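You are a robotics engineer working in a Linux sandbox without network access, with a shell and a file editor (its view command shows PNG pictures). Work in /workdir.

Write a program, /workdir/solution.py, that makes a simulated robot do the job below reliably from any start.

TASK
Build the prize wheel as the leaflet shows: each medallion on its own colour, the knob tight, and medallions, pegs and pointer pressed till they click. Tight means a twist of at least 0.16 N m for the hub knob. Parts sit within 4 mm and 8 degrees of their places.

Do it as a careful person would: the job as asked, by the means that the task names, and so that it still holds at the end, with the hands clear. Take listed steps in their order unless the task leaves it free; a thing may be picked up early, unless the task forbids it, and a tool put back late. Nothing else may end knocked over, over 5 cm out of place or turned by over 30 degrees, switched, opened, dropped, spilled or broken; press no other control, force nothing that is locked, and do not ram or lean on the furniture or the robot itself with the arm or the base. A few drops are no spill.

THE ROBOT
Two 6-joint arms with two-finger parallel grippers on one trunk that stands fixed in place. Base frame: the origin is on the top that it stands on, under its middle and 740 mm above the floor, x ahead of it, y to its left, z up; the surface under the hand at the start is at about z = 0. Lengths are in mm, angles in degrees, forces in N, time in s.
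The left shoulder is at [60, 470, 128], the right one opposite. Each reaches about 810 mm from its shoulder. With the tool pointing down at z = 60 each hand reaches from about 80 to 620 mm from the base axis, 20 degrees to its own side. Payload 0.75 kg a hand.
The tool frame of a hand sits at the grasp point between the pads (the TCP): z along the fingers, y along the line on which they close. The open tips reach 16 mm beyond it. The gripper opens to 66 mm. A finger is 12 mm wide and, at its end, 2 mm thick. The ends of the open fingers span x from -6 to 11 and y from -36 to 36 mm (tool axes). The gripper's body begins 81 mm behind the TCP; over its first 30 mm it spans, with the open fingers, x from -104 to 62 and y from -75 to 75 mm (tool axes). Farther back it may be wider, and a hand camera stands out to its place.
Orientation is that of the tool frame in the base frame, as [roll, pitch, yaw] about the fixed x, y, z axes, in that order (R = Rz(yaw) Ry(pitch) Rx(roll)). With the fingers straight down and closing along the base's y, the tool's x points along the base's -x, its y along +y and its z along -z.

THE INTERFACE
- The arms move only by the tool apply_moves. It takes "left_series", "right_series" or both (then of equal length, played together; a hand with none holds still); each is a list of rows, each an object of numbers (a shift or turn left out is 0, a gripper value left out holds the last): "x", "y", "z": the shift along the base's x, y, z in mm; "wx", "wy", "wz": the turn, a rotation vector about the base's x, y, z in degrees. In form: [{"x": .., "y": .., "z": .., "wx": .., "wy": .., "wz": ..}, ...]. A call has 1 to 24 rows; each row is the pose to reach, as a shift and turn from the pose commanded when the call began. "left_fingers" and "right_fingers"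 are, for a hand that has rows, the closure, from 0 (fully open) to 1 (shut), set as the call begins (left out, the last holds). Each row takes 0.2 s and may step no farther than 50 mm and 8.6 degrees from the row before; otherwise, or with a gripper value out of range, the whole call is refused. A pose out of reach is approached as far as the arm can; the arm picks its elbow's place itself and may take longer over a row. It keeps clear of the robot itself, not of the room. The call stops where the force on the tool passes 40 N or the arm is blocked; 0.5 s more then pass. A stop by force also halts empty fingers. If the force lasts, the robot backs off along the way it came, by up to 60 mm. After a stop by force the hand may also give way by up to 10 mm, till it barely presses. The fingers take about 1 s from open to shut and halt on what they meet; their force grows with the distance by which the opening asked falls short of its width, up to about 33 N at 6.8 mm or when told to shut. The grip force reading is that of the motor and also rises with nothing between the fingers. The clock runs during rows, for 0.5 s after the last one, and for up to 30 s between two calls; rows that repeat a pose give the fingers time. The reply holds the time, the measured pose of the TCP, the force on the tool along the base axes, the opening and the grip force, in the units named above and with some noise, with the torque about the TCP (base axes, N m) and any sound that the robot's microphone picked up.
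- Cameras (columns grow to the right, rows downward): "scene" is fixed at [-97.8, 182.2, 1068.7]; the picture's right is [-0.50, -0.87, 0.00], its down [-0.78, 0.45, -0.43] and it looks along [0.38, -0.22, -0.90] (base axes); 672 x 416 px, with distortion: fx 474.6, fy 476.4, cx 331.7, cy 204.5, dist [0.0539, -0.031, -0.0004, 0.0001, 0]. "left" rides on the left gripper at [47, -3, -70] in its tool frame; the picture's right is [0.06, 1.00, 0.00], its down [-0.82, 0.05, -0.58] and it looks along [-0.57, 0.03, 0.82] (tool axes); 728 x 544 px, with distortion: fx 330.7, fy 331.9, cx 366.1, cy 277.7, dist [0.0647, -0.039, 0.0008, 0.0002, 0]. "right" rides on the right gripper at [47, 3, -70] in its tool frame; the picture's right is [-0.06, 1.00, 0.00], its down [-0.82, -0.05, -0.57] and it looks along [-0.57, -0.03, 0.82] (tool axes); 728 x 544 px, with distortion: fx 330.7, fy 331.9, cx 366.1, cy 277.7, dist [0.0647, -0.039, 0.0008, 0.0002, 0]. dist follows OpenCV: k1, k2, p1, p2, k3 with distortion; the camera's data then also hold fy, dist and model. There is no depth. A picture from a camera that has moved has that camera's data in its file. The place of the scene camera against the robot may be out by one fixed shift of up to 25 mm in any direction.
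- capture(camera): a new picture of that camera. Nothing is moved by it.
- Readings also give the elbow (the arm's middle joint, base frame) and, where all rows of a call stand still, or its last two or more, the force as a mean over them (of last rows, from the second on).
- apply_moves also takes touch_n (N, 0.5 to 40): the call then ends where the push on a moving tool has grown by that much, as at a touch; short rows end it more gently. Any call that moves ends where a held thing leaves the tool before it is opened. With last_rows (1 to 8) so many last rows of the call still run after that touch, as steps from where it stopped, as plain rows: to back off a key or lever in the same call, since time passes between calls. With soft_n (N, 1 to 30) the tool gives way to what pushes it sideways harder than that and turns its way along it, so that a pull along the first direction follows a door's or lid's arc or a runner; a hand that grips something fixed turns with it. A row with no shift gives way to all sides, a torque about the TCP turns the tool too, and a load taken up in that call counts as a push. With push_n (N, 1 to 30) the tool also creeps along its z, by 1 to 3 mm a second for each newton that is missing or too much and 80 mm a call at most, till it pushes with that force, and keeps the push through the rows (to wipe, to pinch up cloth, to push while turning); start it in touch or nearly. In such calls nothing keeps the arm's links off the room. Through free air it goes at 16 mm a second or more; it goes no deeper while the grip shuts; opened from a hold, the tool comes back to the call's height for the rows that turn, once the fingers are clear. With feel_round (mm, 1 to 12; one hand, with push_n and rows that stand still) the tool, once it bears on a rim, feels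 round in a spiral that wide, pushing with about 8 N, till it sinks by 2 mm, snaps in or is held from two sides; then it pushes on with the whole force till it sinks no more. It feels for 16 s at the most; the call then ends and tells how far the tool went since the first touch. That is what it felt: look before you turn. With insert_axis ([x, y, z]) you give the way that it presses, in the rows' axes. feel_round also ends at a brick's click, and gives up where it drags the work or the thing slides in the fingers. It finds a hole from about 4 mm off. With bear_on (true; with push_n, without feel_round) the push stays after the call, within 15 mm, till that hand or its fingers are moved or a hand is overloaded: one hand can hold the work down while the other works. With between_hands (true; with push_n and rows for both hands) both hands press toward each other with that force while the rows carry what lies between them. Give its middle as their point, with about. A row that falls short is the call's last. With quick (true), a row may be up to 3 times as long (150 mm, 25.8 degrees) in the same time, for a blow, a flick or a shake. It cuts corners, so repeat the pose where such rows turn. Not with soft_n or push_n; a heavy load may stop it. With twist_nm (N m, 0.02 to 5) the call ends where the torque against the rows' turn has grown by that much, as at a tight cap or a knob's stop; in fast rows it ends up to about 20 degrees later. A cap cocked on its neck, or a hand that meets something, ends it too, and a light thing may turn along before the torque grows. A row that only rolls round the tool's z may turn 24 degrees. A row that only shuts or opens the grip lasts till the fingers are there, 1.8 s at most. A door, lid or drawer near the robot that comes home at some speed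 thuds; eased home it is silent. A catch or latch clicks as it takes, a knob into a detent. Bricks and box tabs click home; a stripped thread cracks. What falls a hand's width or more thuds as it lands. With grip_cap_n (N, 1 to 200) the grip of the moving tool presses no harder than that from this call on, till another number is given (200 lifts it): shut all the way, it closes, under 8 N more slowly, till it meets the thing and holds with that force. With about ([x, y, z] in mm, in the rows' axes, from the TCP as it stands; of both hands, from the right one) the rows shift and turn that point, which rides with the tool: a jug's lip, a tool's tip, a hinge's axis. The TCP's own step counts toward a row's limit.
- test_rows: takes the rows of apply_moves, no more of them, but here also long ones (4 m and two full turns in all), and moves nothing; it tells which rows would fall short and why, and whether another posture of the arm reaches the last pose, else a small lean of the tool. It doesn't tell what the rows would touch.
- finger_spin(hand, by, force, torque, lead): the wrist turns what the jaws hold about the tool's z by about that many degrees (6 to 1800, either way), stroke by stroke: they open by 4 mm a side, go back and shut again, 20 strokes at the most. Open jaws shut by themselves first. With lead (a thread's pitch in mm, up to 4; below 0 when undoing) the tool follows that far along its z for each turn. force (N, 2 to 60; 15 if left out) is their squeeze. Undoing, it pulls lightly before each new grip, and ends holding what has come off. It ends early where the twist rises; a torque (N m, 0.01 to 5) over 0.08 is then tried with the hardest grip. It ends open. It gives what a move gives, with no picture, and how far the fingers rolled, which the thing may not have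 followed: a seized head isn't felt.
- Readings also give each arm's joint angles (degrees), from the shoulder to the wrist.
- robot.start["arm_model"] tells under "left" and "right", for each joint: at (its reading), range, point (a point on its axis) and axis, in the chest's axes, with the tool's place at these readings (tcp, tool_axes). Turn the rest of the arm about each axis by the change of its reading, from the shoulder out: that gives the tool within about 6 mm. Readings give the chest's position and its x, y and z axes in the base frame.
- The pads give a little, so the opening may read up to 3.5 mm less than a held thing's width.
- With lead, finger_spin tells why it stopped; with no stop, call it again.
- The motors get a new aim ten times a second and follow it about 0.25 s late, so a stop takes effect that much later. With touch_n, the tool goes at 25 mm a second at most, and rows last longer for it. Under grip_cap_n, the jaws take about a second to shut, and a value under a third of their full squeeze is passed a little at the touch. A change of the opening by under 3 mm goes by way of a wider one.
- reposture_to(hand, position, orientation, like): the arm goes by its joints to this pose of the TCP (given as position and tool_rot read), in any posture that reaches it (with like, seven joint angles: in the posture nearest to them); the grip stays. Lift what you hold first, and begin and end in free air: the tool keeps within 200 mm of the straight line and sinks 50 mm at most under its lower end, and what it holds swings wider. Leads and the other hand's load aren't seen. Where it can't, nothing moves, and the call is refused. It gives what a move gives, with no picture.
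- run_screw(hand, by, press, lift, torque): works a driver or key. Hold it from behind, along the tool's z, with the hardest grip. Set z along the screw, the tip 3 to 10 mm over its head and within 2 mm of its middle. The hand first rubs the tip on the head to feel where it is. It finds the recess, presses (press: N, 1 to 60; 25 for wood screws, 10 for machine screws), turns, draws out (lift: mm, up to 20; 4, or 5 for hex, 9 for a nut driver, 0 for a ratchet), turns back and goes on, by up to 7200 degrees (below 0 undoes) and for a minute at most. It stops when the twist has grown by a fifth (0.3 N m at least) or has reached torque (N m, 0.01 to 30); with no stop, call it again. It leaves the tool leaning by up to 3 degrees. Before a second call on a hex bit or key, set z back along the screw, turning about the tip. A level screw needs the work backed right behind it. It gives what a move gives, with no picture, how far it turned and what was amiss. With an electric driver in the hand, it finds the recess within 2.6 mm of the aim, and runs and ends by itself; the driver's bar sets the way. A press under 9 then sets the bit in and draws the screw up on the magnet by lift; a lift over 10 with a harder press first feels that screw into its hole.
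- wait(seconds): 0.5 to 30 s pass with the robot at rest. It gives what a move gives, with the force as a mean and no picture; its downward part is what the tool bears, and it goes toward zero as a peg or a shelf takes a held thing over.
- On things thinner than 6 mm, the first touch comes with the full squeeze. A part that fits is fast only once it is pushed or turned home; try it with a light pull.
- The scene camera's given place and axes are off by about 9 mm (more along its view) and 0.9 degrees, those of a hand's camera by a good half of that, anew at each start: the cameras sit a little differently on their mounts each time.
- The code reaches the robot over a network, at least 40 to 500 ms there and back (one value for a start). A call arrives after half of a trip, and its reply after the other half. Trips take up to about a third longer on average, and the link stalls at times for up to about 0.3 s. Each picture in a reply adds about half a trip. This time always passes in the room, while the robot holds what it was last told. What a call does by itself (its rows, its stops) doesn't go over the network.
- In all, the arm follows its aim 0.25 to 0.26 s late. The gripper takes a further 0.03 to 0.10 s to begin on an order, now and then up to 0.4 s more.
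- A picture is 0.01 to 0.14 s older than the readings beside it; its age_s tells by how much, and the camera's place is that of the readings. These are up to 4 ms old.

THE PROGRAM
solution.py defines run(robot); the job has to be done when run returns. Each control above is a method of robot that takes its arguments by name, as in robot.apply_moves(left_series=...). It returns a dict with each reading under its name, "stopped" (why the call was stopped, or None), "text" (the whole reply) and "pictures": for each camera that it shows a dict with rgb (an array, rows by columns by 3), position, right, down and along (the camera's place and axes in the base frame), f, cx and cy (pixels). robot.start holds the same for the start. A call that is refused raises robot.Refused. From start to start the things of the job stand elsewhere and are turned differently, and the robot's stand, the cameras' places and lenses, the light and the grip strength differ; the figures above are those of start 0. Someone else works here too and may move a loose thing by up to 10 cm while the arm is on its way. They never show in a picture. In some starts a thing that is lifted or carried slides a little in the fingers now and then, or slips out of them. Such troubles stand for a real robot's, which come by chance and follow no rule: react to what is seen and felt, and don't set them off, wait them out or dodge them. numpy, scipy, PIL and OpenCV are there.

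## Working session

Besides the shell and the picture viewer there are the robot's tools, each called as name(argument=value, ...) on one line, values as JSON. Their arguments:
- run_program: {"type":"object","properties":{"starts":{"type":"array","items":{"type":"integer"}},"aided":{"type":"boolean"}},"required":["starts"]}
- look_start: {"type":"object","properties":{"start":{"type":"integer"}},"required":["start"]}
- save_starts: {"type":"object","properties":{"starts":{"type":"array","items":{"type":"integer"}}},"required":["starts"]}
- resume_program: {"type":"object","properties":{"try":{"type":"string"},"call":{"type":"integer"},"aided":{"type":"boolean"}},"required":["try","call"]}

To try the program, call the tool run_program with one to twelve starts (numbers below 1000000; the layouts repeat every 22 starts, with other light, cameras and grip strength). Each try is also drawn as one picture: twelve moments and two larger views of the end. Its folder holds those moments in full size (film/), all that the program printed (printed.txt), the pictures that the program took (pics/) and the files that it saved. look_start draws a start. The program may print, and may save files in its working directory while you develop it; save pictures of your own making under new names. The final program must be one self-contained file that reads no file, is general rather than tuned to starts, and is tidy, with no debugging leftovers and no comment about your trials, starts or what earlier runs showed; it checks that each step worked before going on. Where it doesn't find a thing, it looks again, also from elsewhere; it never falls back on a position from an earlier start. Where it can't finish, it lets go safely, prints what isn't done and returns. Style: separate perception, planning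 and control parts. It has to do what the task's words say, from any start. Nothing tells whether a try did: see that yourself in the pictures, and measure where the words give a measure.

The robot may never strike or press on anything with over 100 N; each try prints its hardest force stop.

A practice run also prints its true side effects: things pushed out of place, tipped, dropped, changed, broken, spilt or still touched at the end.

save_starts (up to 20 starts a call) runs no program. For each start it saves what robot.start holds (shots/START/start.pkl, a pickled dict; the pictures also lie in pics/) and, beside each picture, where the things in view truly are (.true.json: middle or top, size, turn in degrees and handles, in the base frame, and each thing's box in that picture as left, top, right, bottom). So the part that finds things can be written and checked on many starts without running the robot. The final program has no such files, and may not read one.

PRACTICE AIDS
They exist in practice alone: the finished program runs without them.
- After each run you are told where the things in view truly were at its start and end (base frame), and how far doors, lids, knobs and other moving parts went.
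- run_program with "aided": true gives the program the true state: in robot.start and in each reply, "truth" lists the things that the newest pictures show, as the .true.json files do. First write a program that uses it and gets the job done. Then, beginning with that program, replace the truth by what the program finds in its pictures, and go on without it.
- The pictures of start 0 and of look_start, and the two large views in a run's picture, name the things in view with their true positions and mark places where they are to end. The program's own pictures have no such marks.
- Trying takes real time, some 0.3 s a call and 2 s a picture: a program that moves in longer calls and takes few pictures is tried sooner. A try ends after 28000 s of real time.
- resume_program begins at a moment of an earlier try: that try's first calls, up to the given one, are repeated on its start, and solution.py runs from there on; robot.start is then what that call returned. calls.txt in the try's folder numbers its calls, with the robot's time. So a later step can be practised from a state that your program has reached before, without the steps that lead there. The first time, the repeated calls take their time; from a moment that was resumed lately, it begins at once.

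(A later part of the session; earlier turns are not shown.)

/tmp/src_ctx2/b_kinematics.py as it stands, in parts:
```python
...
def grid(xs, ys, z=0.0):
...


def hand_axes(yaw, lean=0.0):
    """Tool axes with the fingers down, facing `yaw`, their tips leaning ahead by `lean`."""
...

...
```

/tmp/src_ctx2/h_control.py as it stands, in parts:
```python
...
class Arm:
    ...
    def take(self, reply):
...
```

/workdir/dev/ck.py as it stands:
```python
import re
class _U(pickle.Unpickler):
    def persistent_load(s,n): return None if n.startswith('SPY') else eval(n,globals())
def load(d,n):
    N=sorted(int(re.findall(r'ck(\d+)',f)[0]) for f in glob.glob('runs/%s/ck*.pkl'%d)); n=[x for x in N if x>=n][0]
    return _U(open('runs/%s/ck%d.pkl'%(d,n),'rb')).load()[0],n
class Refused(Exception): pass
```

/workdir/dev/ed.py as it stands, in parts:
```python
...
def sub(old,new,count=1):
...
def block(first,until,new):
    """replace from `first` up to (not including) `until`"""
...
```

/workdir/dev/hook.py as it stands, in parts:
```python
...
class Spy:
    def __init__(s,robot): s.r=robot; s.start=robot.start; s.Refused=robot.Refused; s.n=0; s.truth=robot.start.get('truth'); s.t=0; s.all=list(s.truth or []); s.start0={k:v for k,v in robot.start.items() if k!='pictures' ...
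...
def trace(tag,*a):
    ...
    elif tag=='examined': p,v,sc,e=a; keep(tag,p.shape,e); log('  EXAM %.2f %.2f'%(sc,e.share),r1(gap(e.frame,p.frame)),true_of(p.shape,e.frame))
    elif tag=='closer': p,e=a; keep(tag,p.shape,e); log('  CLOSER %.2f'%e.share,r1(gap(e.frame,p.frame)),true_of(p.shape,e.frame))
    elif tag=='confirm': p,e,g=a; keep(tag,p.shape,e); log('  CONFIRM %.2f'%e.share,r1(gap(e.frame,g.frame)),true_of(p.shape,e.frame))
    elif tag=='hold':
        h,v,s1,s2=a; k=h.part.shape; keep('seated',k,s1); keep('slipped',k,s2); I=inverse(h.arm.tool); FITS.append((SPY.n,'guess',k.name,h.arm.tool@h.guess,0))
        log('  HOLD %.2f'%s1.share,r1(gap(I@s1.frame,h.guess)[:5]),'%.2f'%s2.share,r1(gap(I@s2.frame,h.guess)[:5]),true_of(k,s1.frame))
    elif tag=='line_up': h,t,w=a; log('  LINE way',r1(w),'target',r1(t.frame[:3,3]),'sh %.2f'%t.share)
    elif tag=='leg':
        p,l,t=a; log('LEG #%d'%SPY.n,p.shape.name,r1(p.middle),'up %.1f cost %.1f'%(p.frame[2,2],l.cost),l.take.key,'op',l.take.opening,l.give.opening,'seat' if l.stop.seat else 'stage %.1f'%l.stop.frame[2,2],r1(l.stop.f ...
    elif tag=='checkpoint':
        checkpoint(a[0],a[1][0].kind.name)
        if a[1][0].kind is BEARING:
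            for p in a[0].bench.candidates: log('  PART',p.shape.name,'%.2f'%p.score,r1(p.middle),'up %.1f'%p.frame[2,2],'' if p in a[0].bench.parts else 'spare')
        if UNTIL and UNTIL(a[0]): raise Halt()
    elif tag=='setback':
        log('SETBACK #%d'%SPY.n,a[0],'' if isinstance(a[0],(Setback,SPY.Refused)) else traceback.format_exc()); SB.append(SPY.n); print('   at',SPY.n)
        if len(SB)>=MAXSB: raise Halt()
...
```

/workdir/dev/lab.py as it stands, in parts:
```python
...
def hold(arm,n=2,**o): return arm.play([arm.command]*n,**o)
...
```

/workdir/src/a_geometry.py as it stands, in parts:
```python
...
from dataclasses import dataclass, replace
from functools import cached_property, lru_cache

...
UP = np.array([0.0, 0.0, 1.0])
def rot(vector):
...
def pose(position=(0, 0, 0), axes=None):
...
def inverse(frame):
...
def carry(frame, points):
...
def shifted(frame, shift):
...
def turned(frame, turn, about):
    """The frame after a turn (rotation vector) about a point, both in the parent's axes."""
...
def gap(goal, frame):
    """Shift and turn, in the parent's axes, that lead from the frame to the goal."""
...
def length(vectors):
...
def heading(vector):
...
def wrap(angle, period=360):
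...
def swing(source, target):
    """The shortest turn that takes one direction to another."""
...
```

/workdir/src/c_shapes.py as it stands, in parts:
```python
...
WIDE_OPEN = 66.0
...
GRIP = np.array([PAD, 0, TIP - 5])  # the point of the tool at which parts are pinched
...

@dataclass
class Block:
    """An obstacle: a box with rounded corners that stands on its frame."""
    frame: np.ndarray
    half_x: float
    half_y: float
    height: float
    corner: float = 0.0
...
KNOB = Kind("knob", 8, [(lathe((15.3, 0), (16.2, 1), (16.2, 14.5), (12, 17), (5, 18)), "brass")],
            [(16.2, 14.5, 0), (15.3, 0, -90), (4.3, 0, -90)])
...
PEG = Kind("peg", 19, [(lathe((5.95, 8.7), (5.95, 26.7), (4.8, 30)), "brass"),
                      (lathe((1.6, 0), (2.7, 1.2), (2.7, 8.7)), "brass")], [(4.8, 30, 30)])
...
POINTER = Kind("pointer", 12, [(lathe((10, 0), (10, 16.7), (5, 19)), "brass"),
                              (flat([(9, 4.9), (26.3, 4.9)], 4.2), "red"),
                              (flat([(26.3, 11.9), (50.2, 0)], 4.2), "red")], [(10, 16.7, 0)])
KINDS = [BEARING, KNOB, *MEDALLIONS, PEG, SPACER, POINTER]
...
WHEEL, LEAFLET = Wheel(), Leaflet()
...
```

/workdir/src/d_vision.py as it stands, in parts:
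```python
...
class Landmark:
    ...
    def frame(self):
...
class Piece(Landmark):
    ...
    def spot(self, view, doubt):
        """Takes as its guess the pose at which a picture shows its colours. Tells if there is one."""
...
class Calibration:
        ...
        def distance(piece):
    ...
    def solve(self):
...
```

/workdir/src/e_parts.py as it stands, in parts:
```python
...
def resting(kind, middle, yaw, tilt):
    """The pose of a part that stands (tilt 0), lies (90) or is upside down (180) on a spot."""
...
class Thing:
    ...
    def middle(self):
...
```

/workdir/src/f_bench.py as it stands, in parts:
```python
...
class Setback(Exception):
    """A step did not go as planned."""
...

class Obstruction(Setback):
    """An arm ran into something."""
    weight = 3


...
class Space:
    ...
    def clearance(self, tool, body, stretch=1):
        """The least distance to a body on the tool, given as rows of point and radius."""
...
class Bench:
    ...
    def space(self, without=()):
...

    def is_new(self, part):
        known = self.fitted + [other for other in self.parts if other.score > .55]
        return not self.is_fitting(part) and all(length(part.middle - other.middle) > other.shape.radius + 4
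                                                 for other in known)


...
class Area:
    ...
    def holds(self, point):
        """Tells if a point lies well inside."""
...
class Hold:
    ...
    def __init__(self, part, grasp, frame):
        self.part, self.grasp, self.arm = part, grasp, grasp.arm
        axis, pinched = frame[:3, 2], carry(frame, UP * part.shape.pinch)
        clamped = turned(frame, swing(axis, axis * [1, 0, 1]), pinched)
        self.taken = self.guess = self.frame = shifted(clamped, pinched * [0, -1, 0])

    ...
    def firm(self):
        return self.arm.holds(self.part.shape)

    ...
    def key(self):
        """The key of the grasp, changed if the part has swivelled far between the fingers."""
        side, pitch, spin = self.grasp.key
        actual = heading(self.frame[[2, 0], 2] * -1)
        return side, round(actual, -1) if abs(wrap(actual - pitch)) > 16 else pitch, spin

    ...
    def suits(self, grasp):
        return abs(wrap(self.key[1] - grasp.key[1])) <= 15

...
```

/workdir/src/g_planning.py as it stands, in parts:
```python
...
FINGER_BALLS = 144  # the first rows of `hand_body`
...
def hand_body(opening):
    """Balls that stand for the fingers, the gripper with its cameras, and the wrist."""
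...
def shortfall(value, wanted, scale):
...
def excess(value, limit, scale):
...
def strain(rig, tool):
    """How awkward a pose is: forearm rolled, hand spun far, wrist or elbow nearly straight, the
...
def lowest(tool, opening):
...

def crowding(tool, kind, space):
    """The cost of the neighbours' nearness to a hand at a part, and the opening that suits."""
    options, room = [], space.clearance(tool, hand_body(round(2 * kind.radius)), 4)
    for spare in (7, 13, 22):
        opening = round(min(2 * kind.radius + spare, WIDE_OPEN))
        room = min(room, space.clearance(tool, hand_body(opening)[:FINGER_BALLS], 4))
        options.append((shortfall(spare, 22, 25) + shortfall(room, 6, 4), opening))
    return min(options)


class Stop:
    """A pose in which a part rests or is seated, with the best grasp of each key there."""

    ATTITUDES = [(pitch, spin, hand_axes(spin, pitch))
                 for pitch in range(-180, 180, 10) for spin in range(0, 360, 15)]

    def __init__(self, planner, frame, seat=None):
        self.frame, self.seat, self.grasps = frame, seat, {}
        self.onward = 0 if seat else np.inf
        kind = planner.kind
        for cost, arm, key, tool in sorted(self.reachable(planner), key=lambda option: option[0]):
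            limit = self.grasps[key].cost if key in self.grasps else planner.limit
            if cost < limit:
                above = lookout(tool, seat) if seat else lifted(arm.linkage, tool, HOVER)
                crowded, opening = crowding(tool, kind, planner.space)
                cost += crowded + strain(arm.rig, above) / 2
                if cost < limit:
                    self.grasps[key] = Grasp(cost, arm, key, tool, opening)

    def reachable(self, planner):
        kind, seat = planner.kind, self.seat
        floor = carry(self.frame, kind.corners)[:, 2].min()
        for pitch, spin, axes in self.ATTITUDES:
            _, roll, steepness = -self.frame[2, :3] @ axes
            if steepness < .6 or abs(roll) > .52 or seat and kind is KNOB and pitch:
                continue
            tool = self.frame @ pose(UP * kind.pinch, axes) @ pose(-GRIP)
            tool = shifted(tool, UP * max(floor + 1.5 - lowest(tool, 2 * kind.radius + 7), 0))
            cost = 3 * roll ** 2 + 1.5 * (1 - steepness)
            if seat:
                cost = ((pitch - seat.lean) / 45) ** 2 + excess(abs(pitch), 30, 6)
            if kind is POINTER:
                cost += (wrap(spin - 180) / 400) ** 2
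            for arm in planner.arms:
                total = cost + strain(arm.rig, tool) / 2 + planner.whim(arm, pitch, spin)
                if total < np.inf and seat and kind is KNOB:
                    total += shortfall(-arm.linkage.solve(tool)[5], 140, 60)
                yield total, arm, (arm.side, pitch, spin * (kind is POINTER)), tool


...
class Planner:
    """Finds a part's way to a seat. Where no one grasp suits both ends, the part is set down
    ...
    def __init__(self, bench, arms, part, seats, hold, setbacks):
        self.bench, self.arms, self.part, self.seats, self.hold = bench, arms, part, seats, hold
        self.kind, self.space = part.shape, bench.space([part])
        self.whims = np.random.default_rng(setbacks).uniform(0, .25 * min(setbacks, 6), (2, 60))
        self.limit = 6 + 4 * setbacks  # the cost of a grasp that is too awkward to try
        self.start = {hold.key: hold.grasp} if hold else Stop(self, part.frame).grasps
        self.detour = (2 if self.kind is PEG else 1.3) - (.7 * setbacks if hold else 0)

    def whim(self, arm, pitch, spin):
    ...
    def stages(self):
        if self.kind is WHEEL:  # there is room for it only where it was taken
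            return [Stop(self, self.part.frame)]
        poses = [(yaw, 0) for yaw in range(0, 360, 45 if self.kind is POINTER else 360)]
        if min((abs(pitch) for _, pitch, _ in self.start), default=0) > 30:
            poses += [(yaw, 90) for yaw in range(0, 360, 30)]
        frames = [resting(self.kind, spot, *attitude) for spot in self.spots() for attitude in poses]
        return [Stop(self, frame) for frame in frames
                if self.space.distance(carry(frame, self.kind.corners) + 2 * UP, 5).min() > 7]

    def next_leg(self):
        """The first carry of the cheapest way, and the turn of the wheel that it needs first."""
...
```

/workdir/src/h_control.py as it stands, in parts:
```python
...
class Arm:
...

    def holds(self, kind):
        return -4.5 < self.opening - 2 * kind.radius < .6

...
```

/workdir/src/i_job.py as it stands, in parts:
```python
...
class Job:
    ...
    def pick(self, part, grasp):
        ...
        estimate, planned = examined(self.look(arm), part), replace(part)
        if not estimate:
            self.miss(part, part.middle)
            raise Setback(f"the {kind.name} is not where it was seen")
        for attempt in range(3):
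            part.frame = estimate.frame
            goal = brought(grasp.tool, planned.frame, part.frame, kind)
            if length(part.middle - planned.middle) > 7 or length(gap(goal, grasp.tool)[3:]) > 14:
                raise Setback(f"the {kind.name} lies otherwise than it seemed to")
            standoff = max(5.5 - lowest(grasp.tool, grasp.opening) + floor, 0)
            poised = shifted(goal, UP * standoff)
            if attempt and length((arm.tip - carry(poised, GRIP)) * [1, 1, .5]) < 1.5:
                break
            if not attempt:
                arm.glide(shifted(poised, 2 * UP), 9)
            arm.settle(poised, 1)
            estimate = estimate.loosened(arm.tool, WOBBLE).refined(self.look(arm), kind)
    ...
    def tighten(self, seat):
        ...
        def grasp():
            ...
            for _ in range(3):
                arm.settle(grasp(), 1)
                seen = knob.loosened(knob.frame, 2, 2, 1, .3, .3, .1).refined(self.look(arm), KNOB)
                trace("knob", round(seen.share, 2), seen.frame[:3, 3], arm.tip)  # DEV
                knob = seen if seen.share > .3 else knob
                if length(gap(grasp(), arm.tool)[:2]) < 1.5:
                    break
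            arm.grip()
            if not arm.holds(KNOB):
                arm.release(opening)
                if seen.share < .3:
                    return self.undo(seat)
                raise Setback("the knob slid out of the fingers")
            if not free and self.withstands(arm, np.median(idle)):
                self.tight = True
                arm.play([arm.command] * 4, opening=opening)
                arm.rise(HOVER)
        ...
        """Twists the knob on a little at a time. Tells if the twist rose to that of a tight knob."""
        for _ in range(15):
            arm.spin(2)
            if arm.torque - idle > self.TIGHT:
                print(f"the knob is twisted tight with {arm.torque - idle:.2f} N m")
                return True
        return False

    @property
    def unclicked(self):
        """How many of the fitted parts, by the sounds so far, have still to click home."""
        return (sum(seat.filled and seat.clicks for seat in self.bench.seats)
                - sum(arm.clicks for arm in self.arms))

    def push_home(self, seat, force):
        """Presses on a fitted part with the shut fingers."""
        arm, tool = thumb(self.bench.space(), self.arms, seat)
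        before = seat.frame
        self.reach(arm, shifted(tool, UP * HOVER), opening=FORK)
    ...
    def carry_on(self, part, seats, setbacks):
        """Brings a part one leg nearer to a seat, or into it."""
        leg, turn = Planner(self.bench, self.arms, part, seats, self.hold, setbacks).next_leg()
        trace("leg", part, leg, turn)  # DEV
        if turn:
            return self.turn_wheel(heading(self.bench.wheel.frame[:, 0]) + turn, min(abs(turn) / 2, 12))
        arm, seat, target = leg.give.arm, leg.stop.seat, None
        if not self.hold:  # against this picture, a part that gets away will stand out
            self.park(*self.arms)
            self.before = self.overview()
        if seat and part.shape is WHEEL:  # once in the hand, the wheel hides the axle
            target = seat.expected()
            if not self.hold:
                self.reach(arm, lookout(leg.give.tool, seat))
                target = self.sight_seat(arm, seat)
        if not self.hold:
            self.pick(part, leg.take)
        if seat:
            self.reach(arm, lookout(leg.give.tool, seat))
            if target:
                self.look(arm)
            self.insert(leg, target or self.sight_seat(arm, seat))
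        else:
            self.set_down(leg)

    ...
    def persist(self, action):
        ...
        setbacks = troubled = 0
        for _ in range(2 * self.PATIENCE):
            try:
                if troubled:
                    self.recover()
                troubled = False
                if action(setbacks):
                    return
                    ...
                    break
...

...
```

View /workdir/out/a.png

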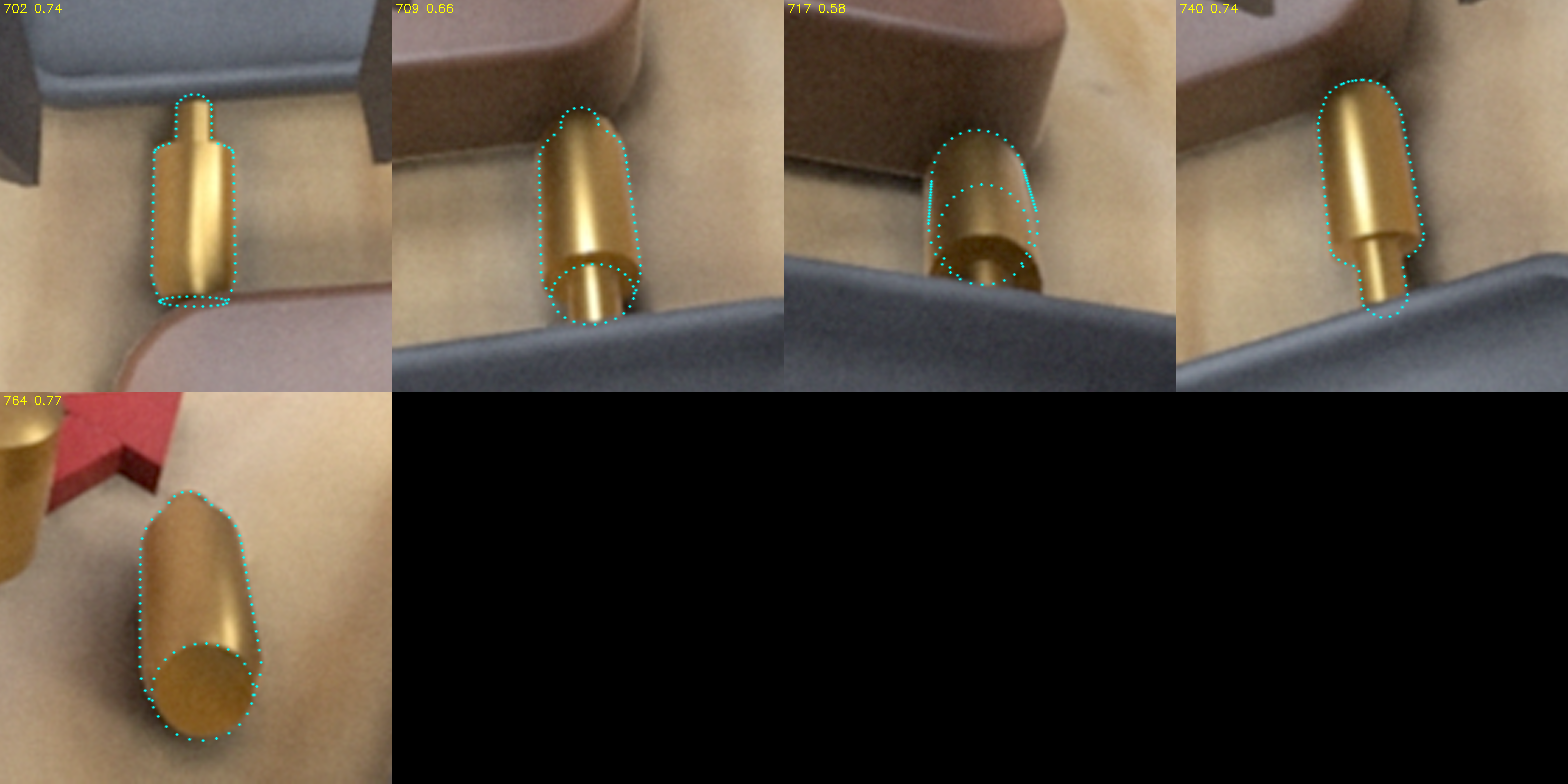

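```bash
cd /workdir; cp -r src /tmp/src_v1; sed -n 1,30p src/a_geometry.py; grep -n "\.key\|holds(" src/*.py dev/hook.py dev/x1[45].py | cut -c1-170
cat > /tmp/e.py <<'E'
exec(open('/workdir/dev/ed.py').read())
sub('''class Obstruction(Setback):''','''class Surprise(Setback):
    """A closer look calls for a new plan."""
    weight = .5


class Obstruction(Setback):''')
sub('raise Setback(f"the {kind.name} lies otherwise','raise Surprise(f"the {kind.name} lies otherwise')
sub('for _ in range(2 * self.PATIENCE):','for _ in range(3 * self.PATIENCE):')
sub('if action(setbacks):','if action(int(setbacks)):')
sub('''@dataclass
class Grasp:
    """A pose of a hand at a part. Grasps with the same key hold the part alike."""
    cost: float
    arm: object
    key: tuple
''','''class Key(NamedTuple):
    """How a hand holds a part. A twist to its two ends, or a shift aside from its usual pinch, is a
    makeshift that gets a lying peg out of a cramped spot."""
    side: str
    pitch: float
    spin: float
    twist: float
    aside: float

    def width(self, kind):
        return kind.height if self.twist else 2 * kind.radius

    def pinch(self, kind):
        return UP * (kind.height / 2 if self.twist else kind.pinch)


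@dataclass
class Grasp:
    """A pose of a hand at a part."""
    cost: float
    arm: object
    key: Key
''')
block('def crowding(','    return min(options)','''def crowding(tool, width, space):
    """The cost of the neighbours' nearness to a hand at a part, and the opening that suits."""
    options, room = [], space.clearance(tool, hand_body(round(width)), 4)
    for spare in (7, 13, 22):
        opening = round(min(width + spare, WIDE_OPEN))
        room = min(room, space.clearance(tool, hand_body(opening)[:FINGER_BALLS], 4))
        options.append((shortfall(spare, 22, 25) + shortfall(room, 6, 4), opening))
''')
block('    ATTITUDES = ','    def __init__(self, planner, frame','''    MAKESHIFTS = [(0, -8), (0, 8), (90, -4), (90, 0), (90, 4)]
    ATTITUDES = [(pitch, spin, twist, aside, hand_axes(spin, pitch) @ rot(UP * twist))
                 for twist, aside in [(0, 0), *MAKESHIFTS]
                 for pitch in ((-90, 90) if twist or aside else range(-180, 180, 10))
                 for spin in range(0, 360, 15)]

''')
sub('''crowding(tool, kind, planner.space)
                cost += crowded + strain''','''crowding(tool, key.width(kind), planner.space)
                cost += crowded * (1 if seat else planner.wariness) + strain''')
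block('        for pitch, spin, axes in self.ATTITUDES:','\n\n@dataclass\nclass Leg','''        for pitch, spin, twist, aside, axes in self.ATTITUDES:
            _, roll, steepness = -self.frame[2, :3] @ axes
            key, makeshift = Key("", pitch, spin * (kind is POINTER), twist, aside), twist / 180 + abs(aside) / 12
            if steepness < .6 or abs(roll) > .52 or seat and kind is KNOB and pitch or makeshift and kind is not PEG:
                continue
            tool = self.frame @ pose(key.pinch(kind), axes) @ pose([aside, 0, 0] - GRIP)
            tool = shifted(tool, UP * max(floor + 1.5 - lowest(tool, key.width(kind) + 7), 0))
            cost = 3 * roll ** 2 + 1.5 * (1 - steepness) + makeshift
            if seat:
                cost = ((pitch - seat.lean) / 45) ** 2 + excess(abs(pitch), 30, 6)
            if kind is POINTER:
                cost += (wrap(spin - 180) / 400) ** 2
            for arm in planner.arms:
                total = cost + strain(arm.rig, tool) / 2 + planner.whim(arm, pitch, spin)
                if total < np.inf and seat and kind is KNOB:
                    total += shortfall(-arm.linkage.solve(tool)[5], 140, 60)
                yield total, arm, key._replace(side=arm.side), tool
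''')
sub('''        self.start = {hold.key''','''        self.wariness = 1 + setbacks / 3  # how much it minds a part's neighbours
        self.start = {hold.key''')
sub('min((abs(pitch) for _, pitch, _ in self.start)','min((abs(key.pitch) for key in self.start)')
sub('''        axis, pinched = frame[:3, 2], carry(frame, UP * part.shape.pinch)
        clamped = turned(frame, swing(axis, axis * [1, 0, 1]), pinched)
''','''        axis, pinched = frame[:3, 2], carry(frame, grasp.key.pinch(part.shape))
        clamped = turned(frame, swing(axis, axis * ([0, 1, 0] if grasp.key.twist else [1, 0, 1])), pinched)
''')
sub('return self.arm.holds(self.part.shape)','return self.arm.holds(self.grasp.key.width(self.part.shape))')
block('        side, pitch, spin = self.grasp.key','\n    @property\n    def load','''        key, pitch = self.grasp.key, heading(self.frame[[2, 0], 2] * -1)
        return key if key.twist or abs(wrap(pitch - key.pitch)) <= 16 else key._replace(pitch=round(pitch, -1))
''')
sub('abs(wrap(self.key[1] - grasp.key[1]))','abs(wrap(self.key.pitch - grasp.key.pitch))')
sub('''    def holds(self, kind):
        return -4.5 < self.opening - 2 * kind.radius < .6''','''    def holds(self, width):
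        return -4.5 < self.opening - width < .6''')
sub('arm.holds(KNOB)','arm.holds(2 * KNOB.radius)')
sub('l.cost),l.take.key,','l.cost),tuple(l.take.key),')
sub('from functools import','from typing import NamedTuple\nfrom functools import')
E
python /tmp/e.py; grep -n -A6 "^def swing" src/a_geometry.py
```

```text
"""Builds the prize wheel: bearing, wheel, knob, medallions, pegs, spacer and pointer, in that order.

Perception fits the kit's shapes to the pictures, and calibrates the cameras and arms on them.
Planning chooses viewpoints, grasps and paths. Control moves the soft arms, checks each step by
sight, feel or sound, and looks and plans anew after a setback.
"""

import itertools
import re
from dataclasses import dataclass, replace
from functools import cached_property, lru_cache

import cv2
import numpy as np
from scipy.linalg import block_diag
from scipy.ndimage import gaussian_filter, maximum_filter
from scipy.spatial.transform import Rotation

# =============================================================================================
# Geometry. Lengths are in mm, angles in degrees, poses are 4 x 4 matrices.
# =============================================================================================

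UP = np.array([0.0, 0.0, 1.0])


def rot(vector):
    return cv2.Rodrigues(np.radians(np.array(vector, float)))[0]


def rotvec(matrix):
src/f_bench.py:244:            if part is self.wheel or shown < 2 or not area.holds(part.middle):
src/f_bench.py:286:    def holds(self, point):
src/f_bench.py:331:        return self.arm.holds(self.part.shape)
src/f_bench.py:336:        side, pitch, spin = self.grasp.key
src/f_bench.py:346:        return abs(wrap(self.key[1] - grasp.key[1])) <= 15
src/g_planning.py:284:        self.start = {hold.key: hold.grasp} if hold else Stop(self, part.frame).grasps
src/g_planning.py:356:        options = [(give.cost + np.abs(wrap(np.subtract(give.key[1:], self.hold.key[1:]))).sum(), give, stage)
src/h_control.py:57:    def holds(self, kind):
src/i_job.py:357:            if not arm.holds(KNOB):
dev/hook.py:48:        p,l,t=a; log('LEG #%d'%SPY.n,p.shape.name,r1(p.middle),'up %.1f cost %.1f'%(p.frame[2,2],l.cost),l.take.key,'op',l.take.opening,l.give.opening,'sea
90:def swing(source, target):
91-    """The shortest turn that takes one direction to another."""
92-    axis = np.cross(source, target)
93-    return unit(axis) * np.degrees(np.arctan2(length(axis), np.dot(source, target)))
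94-
95-
96-def level(position, yaw=0.0):
```

```bash
cd /workdir; python - <<'E'
exec(open('/workdir/dev/ed.py').read())
sub('from typing import NamedTuple\nfrom functools import cached_property, lru_cache\n','from functools import cached_property, lru_cache\nfrom typing import NamedTuple\n')
E
cat > dev/t2.py <<'E'
exec(open('dev/env.py').read()); exec(open('dev/ck.py').read())
job,n=load('054_start225',815); b=job.bench
part=[p for p in b.parts if p.shape is PEG][0]; seats=b.due
T=b.tray.frame; print(n,T[:3,3],heading(T[:,0]),carry(inverse(T),part.middle),heading(part.frame[:,2])-heading(T[:,0]))
f0=part.frame
def lay(x,y,yaw,z=4): return resting(PEG,carry(T,[x,y,z]),heading(T[:,0])+yaw,90)
for name,f in [('orig',f0),('rim',lay(0,-104,90)),('rim2',lay(23,-104,-90)),('rim+2',lay(0,-102,90)),('rim+4',lay(0,-100,90)),('rim-2',lay(0,-106,90)),('far rim',lay(50,104,90)),('side',lay(134,0,0)),('side2',lay(-134,0,0)),('corner',lay(124,104,90)),('corner',lay(124,104,-90)),('outside',lay(0,-120,90,0)),('free',lay(0,30,40))]:
    part.frame=f
    for s in (0,1,3,6):
        t=time.time()
        try:
            l,turn=Planner(b,job.arms,part,seats,None,s).next_leg()
            print(name,s,'%.1f take %.1f'%(l.cost,l.take.cost),tuple(l.take.key),l.take.opening,'z',l.take.tool[:3,2],'seat' if l.stop.seat else 'stage %.0f'%l.stop.frame[2,2],l.stop.frame[:3,3].round(),'%.1fs'%(time.time()-t))
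        except Setback as e: print(name,s,e)
E
python dev/t2.py
```

```text
818 [ 314.34 -208.81    0.  ] -89.76739585612037 [ -0.64 -96.25   9.95] -30.23260414387964
orig 0 7.5 take 4.6 ('right', 50, 0, 0, 0) 19 z [ 0.15  0.66 -0.74] stage 1 [110. -15.   0.] 9.5s
orig 1 9.3 take 5.9 ('right', 50, 0, 0, 0) 19 z [ 0.15  0.66 -0.74] stage 1 [125.  45.   0.] 11.5s
orig 3 12.7 take 5.4 ('right', 80, 0, 0, 0) 19 z [-0.34  0.4  -0.85] stage 0 [ 95. -15.   6.] 8.6s
orig 6 16.3 take 12.3 ('right', 50, 0, 0, 0) 19 z [-0.01  0.75 -0.66] stage 1 [110. -15.   0.] 9.3s
rim 0 8.3 take 1.7 ('right', -90, 0, 90, -4) 52 z [-0.  0. -1.] stage 0 [97.  8.  6.] 7.5s
rim 1 9.8 take 2.3 ('right', 90, 0, 90, 4) 52 z [-0. -0. -1.] stage 0 [97. 22.  6.] 9.0s
rim 3 12.1 take 3.4 ('right', 90, 0, 90, 4) 52 z [-0. -0. -1.] stage 0 [97. -7.  6.] 9.0s
rim 6 14.9 take 4.4 ('right', 90, 0, 90, 4) 52 z [-0. -0. -1.] stage 0 [97. -7.  6.] 8.6s
rim2 0 8.2 take 1.8 ('right', -90, 0, 90, 4) 52 z [ 0. -0. -1.] stage 0 [97. 22.  6.] 8.8s
rim2 1 9.7 take 2.2 ('right', 90, 0, 90, -4) 52 z [ 0.  0. -1.] stage 0 [97. 22.  6.] 11.1s
rim2 3 11.9 take 3.2 ('right', 90, 0, 90, -4) 52 z [-0.26 -0.   -0.97] stage 0 [97. -7.  6.] 11.7s
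rim2 6 14.8 take 4.3 ('right', 90, 0, 90, -4) 52 z [ 0.  0. -1.] stage 0 [97. -7.  6.] 12.7s
rim+2 0 8.5 take 2.3 ('right', -90, 0, 90, 0) 52 z [ 0.26  0.   -0.97] stage 0 [97. 22.  6.] 9.3s
rim+2 1 10.0 take 2.5 ('right', 90, 0, 90, 4) 52 z [ 0.26  0.   -0.97] stage 0 [97. 22.  6.] 11.2s
rim+2 3 12.3 take 3.7 ('right', 90, 0, 90, 4) 52 z [ 0.26  0.   -0.97] stage 0 [97. -7.  6.] 11.7s
rim+2 6 16.3 take 5.8 ('right', 90, 0, 90, 4) 52 z [-0. -0. -1.] stage 0 [97. -7.  6.] 9.3s
rim+4 0 7.5 take 1.4 ('right', -90, 0, 90, 0) 52 z [-0.  0. -1.] stage 0 [97. 22.  6.] 7.8s
rim+4 1 9.1 take 2.0 ('right', 90, 0, 90, 0) 52 z [-0. -0. -1.] stage 0 [97. 22.  6.] 8.4s
rim+4 3 11.4 take 3.1 ('right', 90, 0, 90, 0) 52 z [-0. -0. -1.] stage 0 [97. -7.  6.] 10.6s
rim+4 6 14.2 take 4.0 ('right', 90, 0, 90, 0) 52 z [-0. -0. -1.] stage 0 [97. -7.  6.] 7.9s
rim-2 0 7.8 take 4.9 ('right', 50, 0, 0, 0) 25 z [-0.2   0.64 -0.74] stage 1 [110. -15.   0.] 7.8s
rim-2 1 9.8 take 6.4 ('right', 50, 0, 0, 0) 25 z [-0.2   0.64 -0.74] stage 1 [125.  45.   0.] 6.9s
rim-2 3 13.0 take 9.8 ('right', -40, 0, 0, 0) 25 z [-0.17  0.77 -0.62] stage 1 [125.  45.   0.] 7.9s
rim-2 6 16.5 take 3.8 ('right', 120, 0, 0, 0) 19 z [-0.43 -0.5  -0.75] stage 0 [110. -30.   6.] 8.0s
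far rim 0 5.2 take 2.3 ('right', 50, 0, 0, 0) 19 z [ 0.38  0.64 -0.66] stage 1 [110. -15.   0.] 7.0s
far rim 1 6.0 take 2.6 ('right', 50, 0, 0, 0) 19 z [ 0.38  0.64 -0.66] stage 1 [125.  45.   0.] 8.0s
far rim 3 7.8 take 3.8 ('right', 50, 0, 0, 0) 19 z [ 0.38  0.64 -0.66] stage 1 [110. -15.   0.] 7.6s
far rim 6 7.5 take 3.5 ('right', 50, 0, 0, 0) 19 z [ 0.38  0.64 -0.66] stage 1 [110. -15.   0.] 7.6s
side 0 4.9 take 2.0 ('right', 50, 0, 0, 0) 19 z [ 0.64 -0.38 -0.66] stage 1 [110. -15.   0.] 6.3s
side 1 5.7 take 2.3 ('right', 50, 0, 0, 0) 19 z [ 0.64 -0.38 -0.66] stage 1 [125.  45.   0.] 6.8s
side 3 7.5 take 3.5 ('right', 50, 0, 0, 0) 19 z [ 0.64 -0.38 -0.66] stage 1 [110. -15.   0.] 9.2s
side 6 7.2 take 3.2 ('right', 50, 0, 0, 0) 19 z [ 0.64 -0.38 -0.66] stage 1 [110. -15.   0.] 8.5s
side2 0 5.2 take 2.3 ('right', 50, 0, 0, 0) 19 z [ 0.64  0.39 -0.66] stage 1 [110. -15.   0.] 9.9s
side2 1 5.9 take 2.5 ('right', 50, 0, 0, 0) 19 z [ 0.64  0.39 -0.66] stage 1 [125.  45.   0.] 7.4s
side2 3 7.7 take 3.6 ('right', 50, 0, 0, 0) 19 z [ 0.64  0.39 -0.66] stage 1 [110. -15.   0.] 12.5s
side2 6 7.5 take 3.5 ('right', 50, 0, 0, 0) 19 z [ 0.64  0.39 -0.66] stage 1 [110. -15.   0.] 12.4s
corner 0 8.3 take 1.9 ('right', -90, 0, 0, 0) 19 z [ 0.5   0.   -0.87] stage 0 [118.  58.   6.] 8.3s
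corner 1 10.2 take 2.4 ('right', 90, 0, 0, 0) 19 z [ 0.5   0.   -0.87] stage 0 [118.  58.   6.] 7.9s
corner 3 11.8 take 3.0 ('right', -90, 0, 0, 0) 19 z [ 0.5   0.   -0.87] stage 0 [118.  58.   6.] 8.6s
corner 6 15.4 take 4.4 ('right', 90, 0, 0, 0) 19 z [ 0.5   0.   -0.87] stage 0 [118.  58.   6.] 8.9s
corner 0 6.5 take 3.6 ('right', 50, 0, 0, 0) 19 z [ 0.39 -0.64 -0.66] stage 1 [110. -15.   0.] 9.2s
corner 1 7.8 take 4.4 ('right', 50, 0, 0, 0) 19 z [ 0.39 -0.64 -0.66] stage 1 [125.  45.   0.] 9.9s
corner 3 9.6 take 2.4 ('right', 80, 0, 0, 0) 19 z [ 0.49 -0.17 -0.85] stage 0 [ 95. -15.   6.] 11.3s
corner 6 12.2 take 8.2 ('right', 50, 0, 0, 0) 19 z [ 0.39 -0.64 -0.66] stage 1 [110. -15.   0.] 9.4s
outside 0 8.3 take 1.9 ('right', -90, 0, 90, 4) 52 z [ 0.26  0.   -0.97] stage 0 [97. 22.  6.] 8.2s
outside 1 9.7 take 2.3 ('right', 90, 0, 90, -4) 52 z [ 0.26  0.   -0.97] stage 0 [97. 22.  6.] 8.9s
outside 3 12.0 take 3.3 ('right', 90, 0, 90, -4) 52 z [ 0.26  0.   -0.97] stage 0 [97. -7.  6.] 10.6s
outside 6 15.9 take 5.3 ('right', 90, 0, 90, -4) 52 z [ 0.26  0.   -0.97] stage 0 [97. -7.  6.] 10.5s
free 0 5.9 take 0.0 ('right', -80, 0, 0, 0) 34 z [ 0.13  0.11 -0.98] stage 0 [97. 22.  6.] 6.6s
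free 1 7.2 take 0.3 ('right', -80, 0, 0, 0) 34 z [ 0.13  0.11 -0.98] stage 0 [97. 22.  6.] 12.1s
free 3 8.7 take 1.5 ('right', 80, 0, 0, 0) 19 z [ 0.3  -0.08 -0.95] stage 0 [ 95. -15.   6.] 12.3s
free 6 10.9 take 1.3 ('right', -70, 0, 0, 0) 34 z [ 0.26  0.22 -0.94] stage 0 [118.  58.   6.] 7.8s
```

```bash
cd /workdir; python - <<'E'
exec(open('/workdir/dev/ed.py').read())
sub('cost = 3 * roll ** 2 + 1.5','cost = (25 * roll / kind.radius) ** 2 + 1.5')
sub('''    def is_new(self, part):''','''    def disentangle(self, part):
        """Shifts a lying part, which may be seen a little off, out of what it seems to overlap."""
        def cost(shift):
            return length(shift) - 10 * min(space.distance(flanks + shift, 4).min(), 0)

        space, corners = self.space([part]), carry(part.frame, part.shape.corners)
        flanks = corners[corners[:, 2] > part.middle[2] - 2]
        if abs(part.frame[2, 2]) < .3:
            part.frame = shifted(part.frame, min(grid(range(-5, 6), range(-5, 6)), key=cost))

    def is_new(self, part):''')
sub('''        leg, turn = Planner(self.bench, self.arms, part, seats, self.hold, setbacks).next_leg()
''','''        if not self.hold:
            self.bench.disentangle(part)
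        leg, turn = Planner(self.bench, self.arms, part, seats, self.hold, setbacks).next_leg()
''')
E
cat > dev/t2.py <<'E'
exec(open('dev/env.py').read()); exec(open('dev/ck.py').read())
job,n=load('054_start225',815); b=job.bench
print([(k.name,k.radius) for k in KINDS+[WHEEL]])
part=[p for p in b.parts if p.shape is PEG][0]; seats=b.due
T=b.tray.frame
f0=part.frame
def lay(x,y,yaw,z=4): return resting(PEG,carry(T,[x,y,z]),heading(T[:,0])+yaw,90)
for name,f in [('orig',f0),('orig-2',shifted(f0,[-2,0,0])),('orig+2',shifted(f0,[2,0,0])),('rim',lay(0,-104,90)),('rim15',lay(0,-101,75)),('rim-2',lay(0,-106,90)),('rim-5',lay(0,-109,90)),('far rim',lay(50,104,90)),('side',lay(134,0,0)),('corner',lay(124,104,90)),('corner',lay(124,104,-90)),('outside',lay(0,-118,90,0))]:
    part.frame=f; b.disentangle(part); print(name,gap(part.frame,f)[:3])
    P=Planner(b,job.arms,part,seats,None,0); F={}
    for k,g in sorted(P.start.items(),key=lambda kg:kg[1].cost): F.setdefault((k.twist,abs(k.aside)),'%.1f@%d'%(g.cost,k.pitch))
    print('    ',F)
    for s in (0,2):
        t=time.time()
        try:
            l,turn=Planner(b,job.arms,part,seats,None,s).next_leg()
            print('    ',s,'%.1f take %.1f'%(l.cost,l.take.cost),tuple(l.take.key),l.take.opening,'roll %.2f'%l.take.tool[2,1],'seat' if l.stop.seat else 'stage %.0f'%l.stop.frame[2,2],l.stop.frame[:3,3].round(),'%.1fs'%(time.time()-t))
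        except Setback as e: print('    ',s,e)
E
python dev/t2.py
```

```text
[('bearing', np.float64(27.2)), ('knob', np.float64(16.2)), ('red medallion', np.float64(13.05)), ('yellow medallion', np.float64(13.05)), ('green medallion', np.float64(13.05)), ('blue medallion', np.float64(13.05)), ('white medallion', np.float64(13.05)), ('black medallion', np.float64(13.05)), ('peg', np.float64(5.95)), ('spacer', np.float64(8.9)), ('pointer', np.float64(10.0)), ('wheel', np.float64(17.0))]
orig [0. 0. 0.]
     {(0, 8): '3.2@-90', (0, 0): '4.9@-100'}
     0 8.5 take 5.6 ('right', 50, 0, 0, 0) 19 roll -0.26 stage 1 [110. -15.   0.] 10.0s
     2 12.4 take 8.4 ('right', 50, 0, 0, 0) 19 roll -0.26 stage 1 [110. -15.   0.] 10.2s
orig-2 [1. 0. 0.]
     {(0, 8): '4.0@-90', (0, 0): '4.4@-70'}
     0 10.3 take 4.4 ('right', -70, 0, 0, 0) 19 roll 0.00 stage 0 [118.  58.   6.] 7.8s
     2 13.8 take 10.2 ('right', -40, 0, 0, 0) 19 roll 0.26 stage 1 [ 455. -300.    0.] 9.8s
orig+2 [0. 0. 0.]
     {(0, 8): '2.0@-90', (0, 0): '3.0@-110'}
     0 8.1 take 5.2 ('right', 50, 0, 0, 0) 19 roll -0.26 stage 1 [110. -15.   0.] 9.5s
     2 11.8 take 7.8 ('right', 50, 0, 0, 0) 19 roll -0.26 stage 1 [110. -15.   0.] 9.4s
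rim [1. 0. 0.]
     {(90, 4): '1.5@-90', (90, 0): '3.0@-90', (0, 0): '4.5@-90', (0, 8): '5.2@-90'}
     0 8.1 take 1.5 ('right', -90, 0, 90, -4) 52 roll 0.00 stage 0 [97.  8.  6.] 8.3s
     2 11.0 take 2.3 ('right', -90, 0, 90, -4) 52 roll 0.00 stage 0 [118.  58.   6.] 10.6s
rim15 [1. 0. 0.]
     {(90, 4): '4.8@90', (90, 0): '5.1@90', (0, 0): '5.3@-100', (0, 8): '5.8@-90'}
     0 10.8 take 5.5 ('right', 80, 0, 0, 0) 34 roll -0.00 stage 0 [ 95. -15.   6.] 10.0s
     2 14.4 take 10.4 ('right', 50, 0, 0, 0) 34 roll -0.00 stage 1 [110. -15.   0.] 8.9s
rim-2 [3. 0. 0.]
     {(90, 4): '1.5@-90', (90, 0): '3.0@-90', (0, 0): '4.5@-90', (0, 8): '5.2@-90'}
     0 8.1 take 1.5 ('right', -90, 0, 90, -4) 52 roll 0.00 stage 0 [97.  8.  6.] 7.8s
     2 11.0 take 2.3 ('right', -90, 0, 90, -4) 52 roll 0.00 stage 0 [118.  58.   6.] 8.8s
rim-5 [5. 0. 0.]
     {(90, 4): '1.7@-90', (90, 0): '3.9@-90', (0, 0): '5.1@-90', (0, 8): '5.7@-90'}
     0 8.3 take 1.7 ('right', -90, 0, 90, -4) 52 roll 0.00 stage 0 [97.  8.  6.] 9.6s
     2 11.5 take 2.9 ('right', -90, 0, 90, -4) 52 roll 0.00 stage 0 [118.  58.   6.] 10.8s
far rim [-1.  0.  0.]
     {(90, 4): '1.3@-90', (90, 0): '3.0@-90', (0, 0): '4.5@-90', (0, 8): '5.2@-90'}
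     0 7.7 take 1.3 ('right', -90, 0, 90, 4) 52 roll 0.00 stage 0 [97. 22.  6.] 9.4s
     2 10.9 take 2.2 ('right', -90, 0, 90, 4) 52 roll 0.00 stage 0 [97. 22.  6.] 9.9s
side [0. 1. 0.]
     {(90, 4): '1.3@90', (90, 0): '3.0@90', (0, 0): '4.5@-90', (0, 8): '5.2@-90'}
     0 7.8 take 1.4 ('right', -90, 0, 90, 4) 52 roll 0.00 stage 0 [97. 22.  6.] 9.6s
     2 10.8 take 6.8 ('right', 50, 0, 0, 0) 19 roll 0.50 stage 1 [110. -15.   0.] 11.0s
corner [-1.  0.  0.]
     {(0, 0): '4.6@-90', (90, 0): '5.0@-90', (0, 8): '5.2@-90', (90, 4): '5.4@-90'}
     0 8.0 take 5.1 ('right', 50, 0, 0, 0) 34 roll -0.00 stage 1 [110. -15.   0.] 10.2s
     2 12.9 take 8.9 ('right', 50, 0, 0, 0) 34 roll -0.00 stage 1 [110. -15.   0.] 10.6s
corner [-1.  0.  0.]
     {(0, 0): '4.6@90', (90, 0): '5.0@90', (0, 8): '5.2@90', (90, 4): '5.4@90'}
     0 7.9 take 4.9 ('right', 50, 0, 0, 0) 34 roll -0.00 stage 1 [110. -15.   0.] 8.0s
     2 12.5 take 8.9 ('right', -40, 0, 0, 0) 34 roll 0.00 stage 1 [ 455. -300.    0.] 7.5s
outside [-3.  0.  0.]
     {(90, 4): '1.5@-90', (90, 0): '3.4@-90'}
     0 7.9 take 1.5 ('right', -90, 0, 90, 4) 52 roll 0.00 stage 0 [97. 22.  6.] 9.6s
     2 10.9 take 2.3 ('right', -90, 0, 90, 4) 52 roll 0.00 stage 0 [97. 22.  6.] 13.9s
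```

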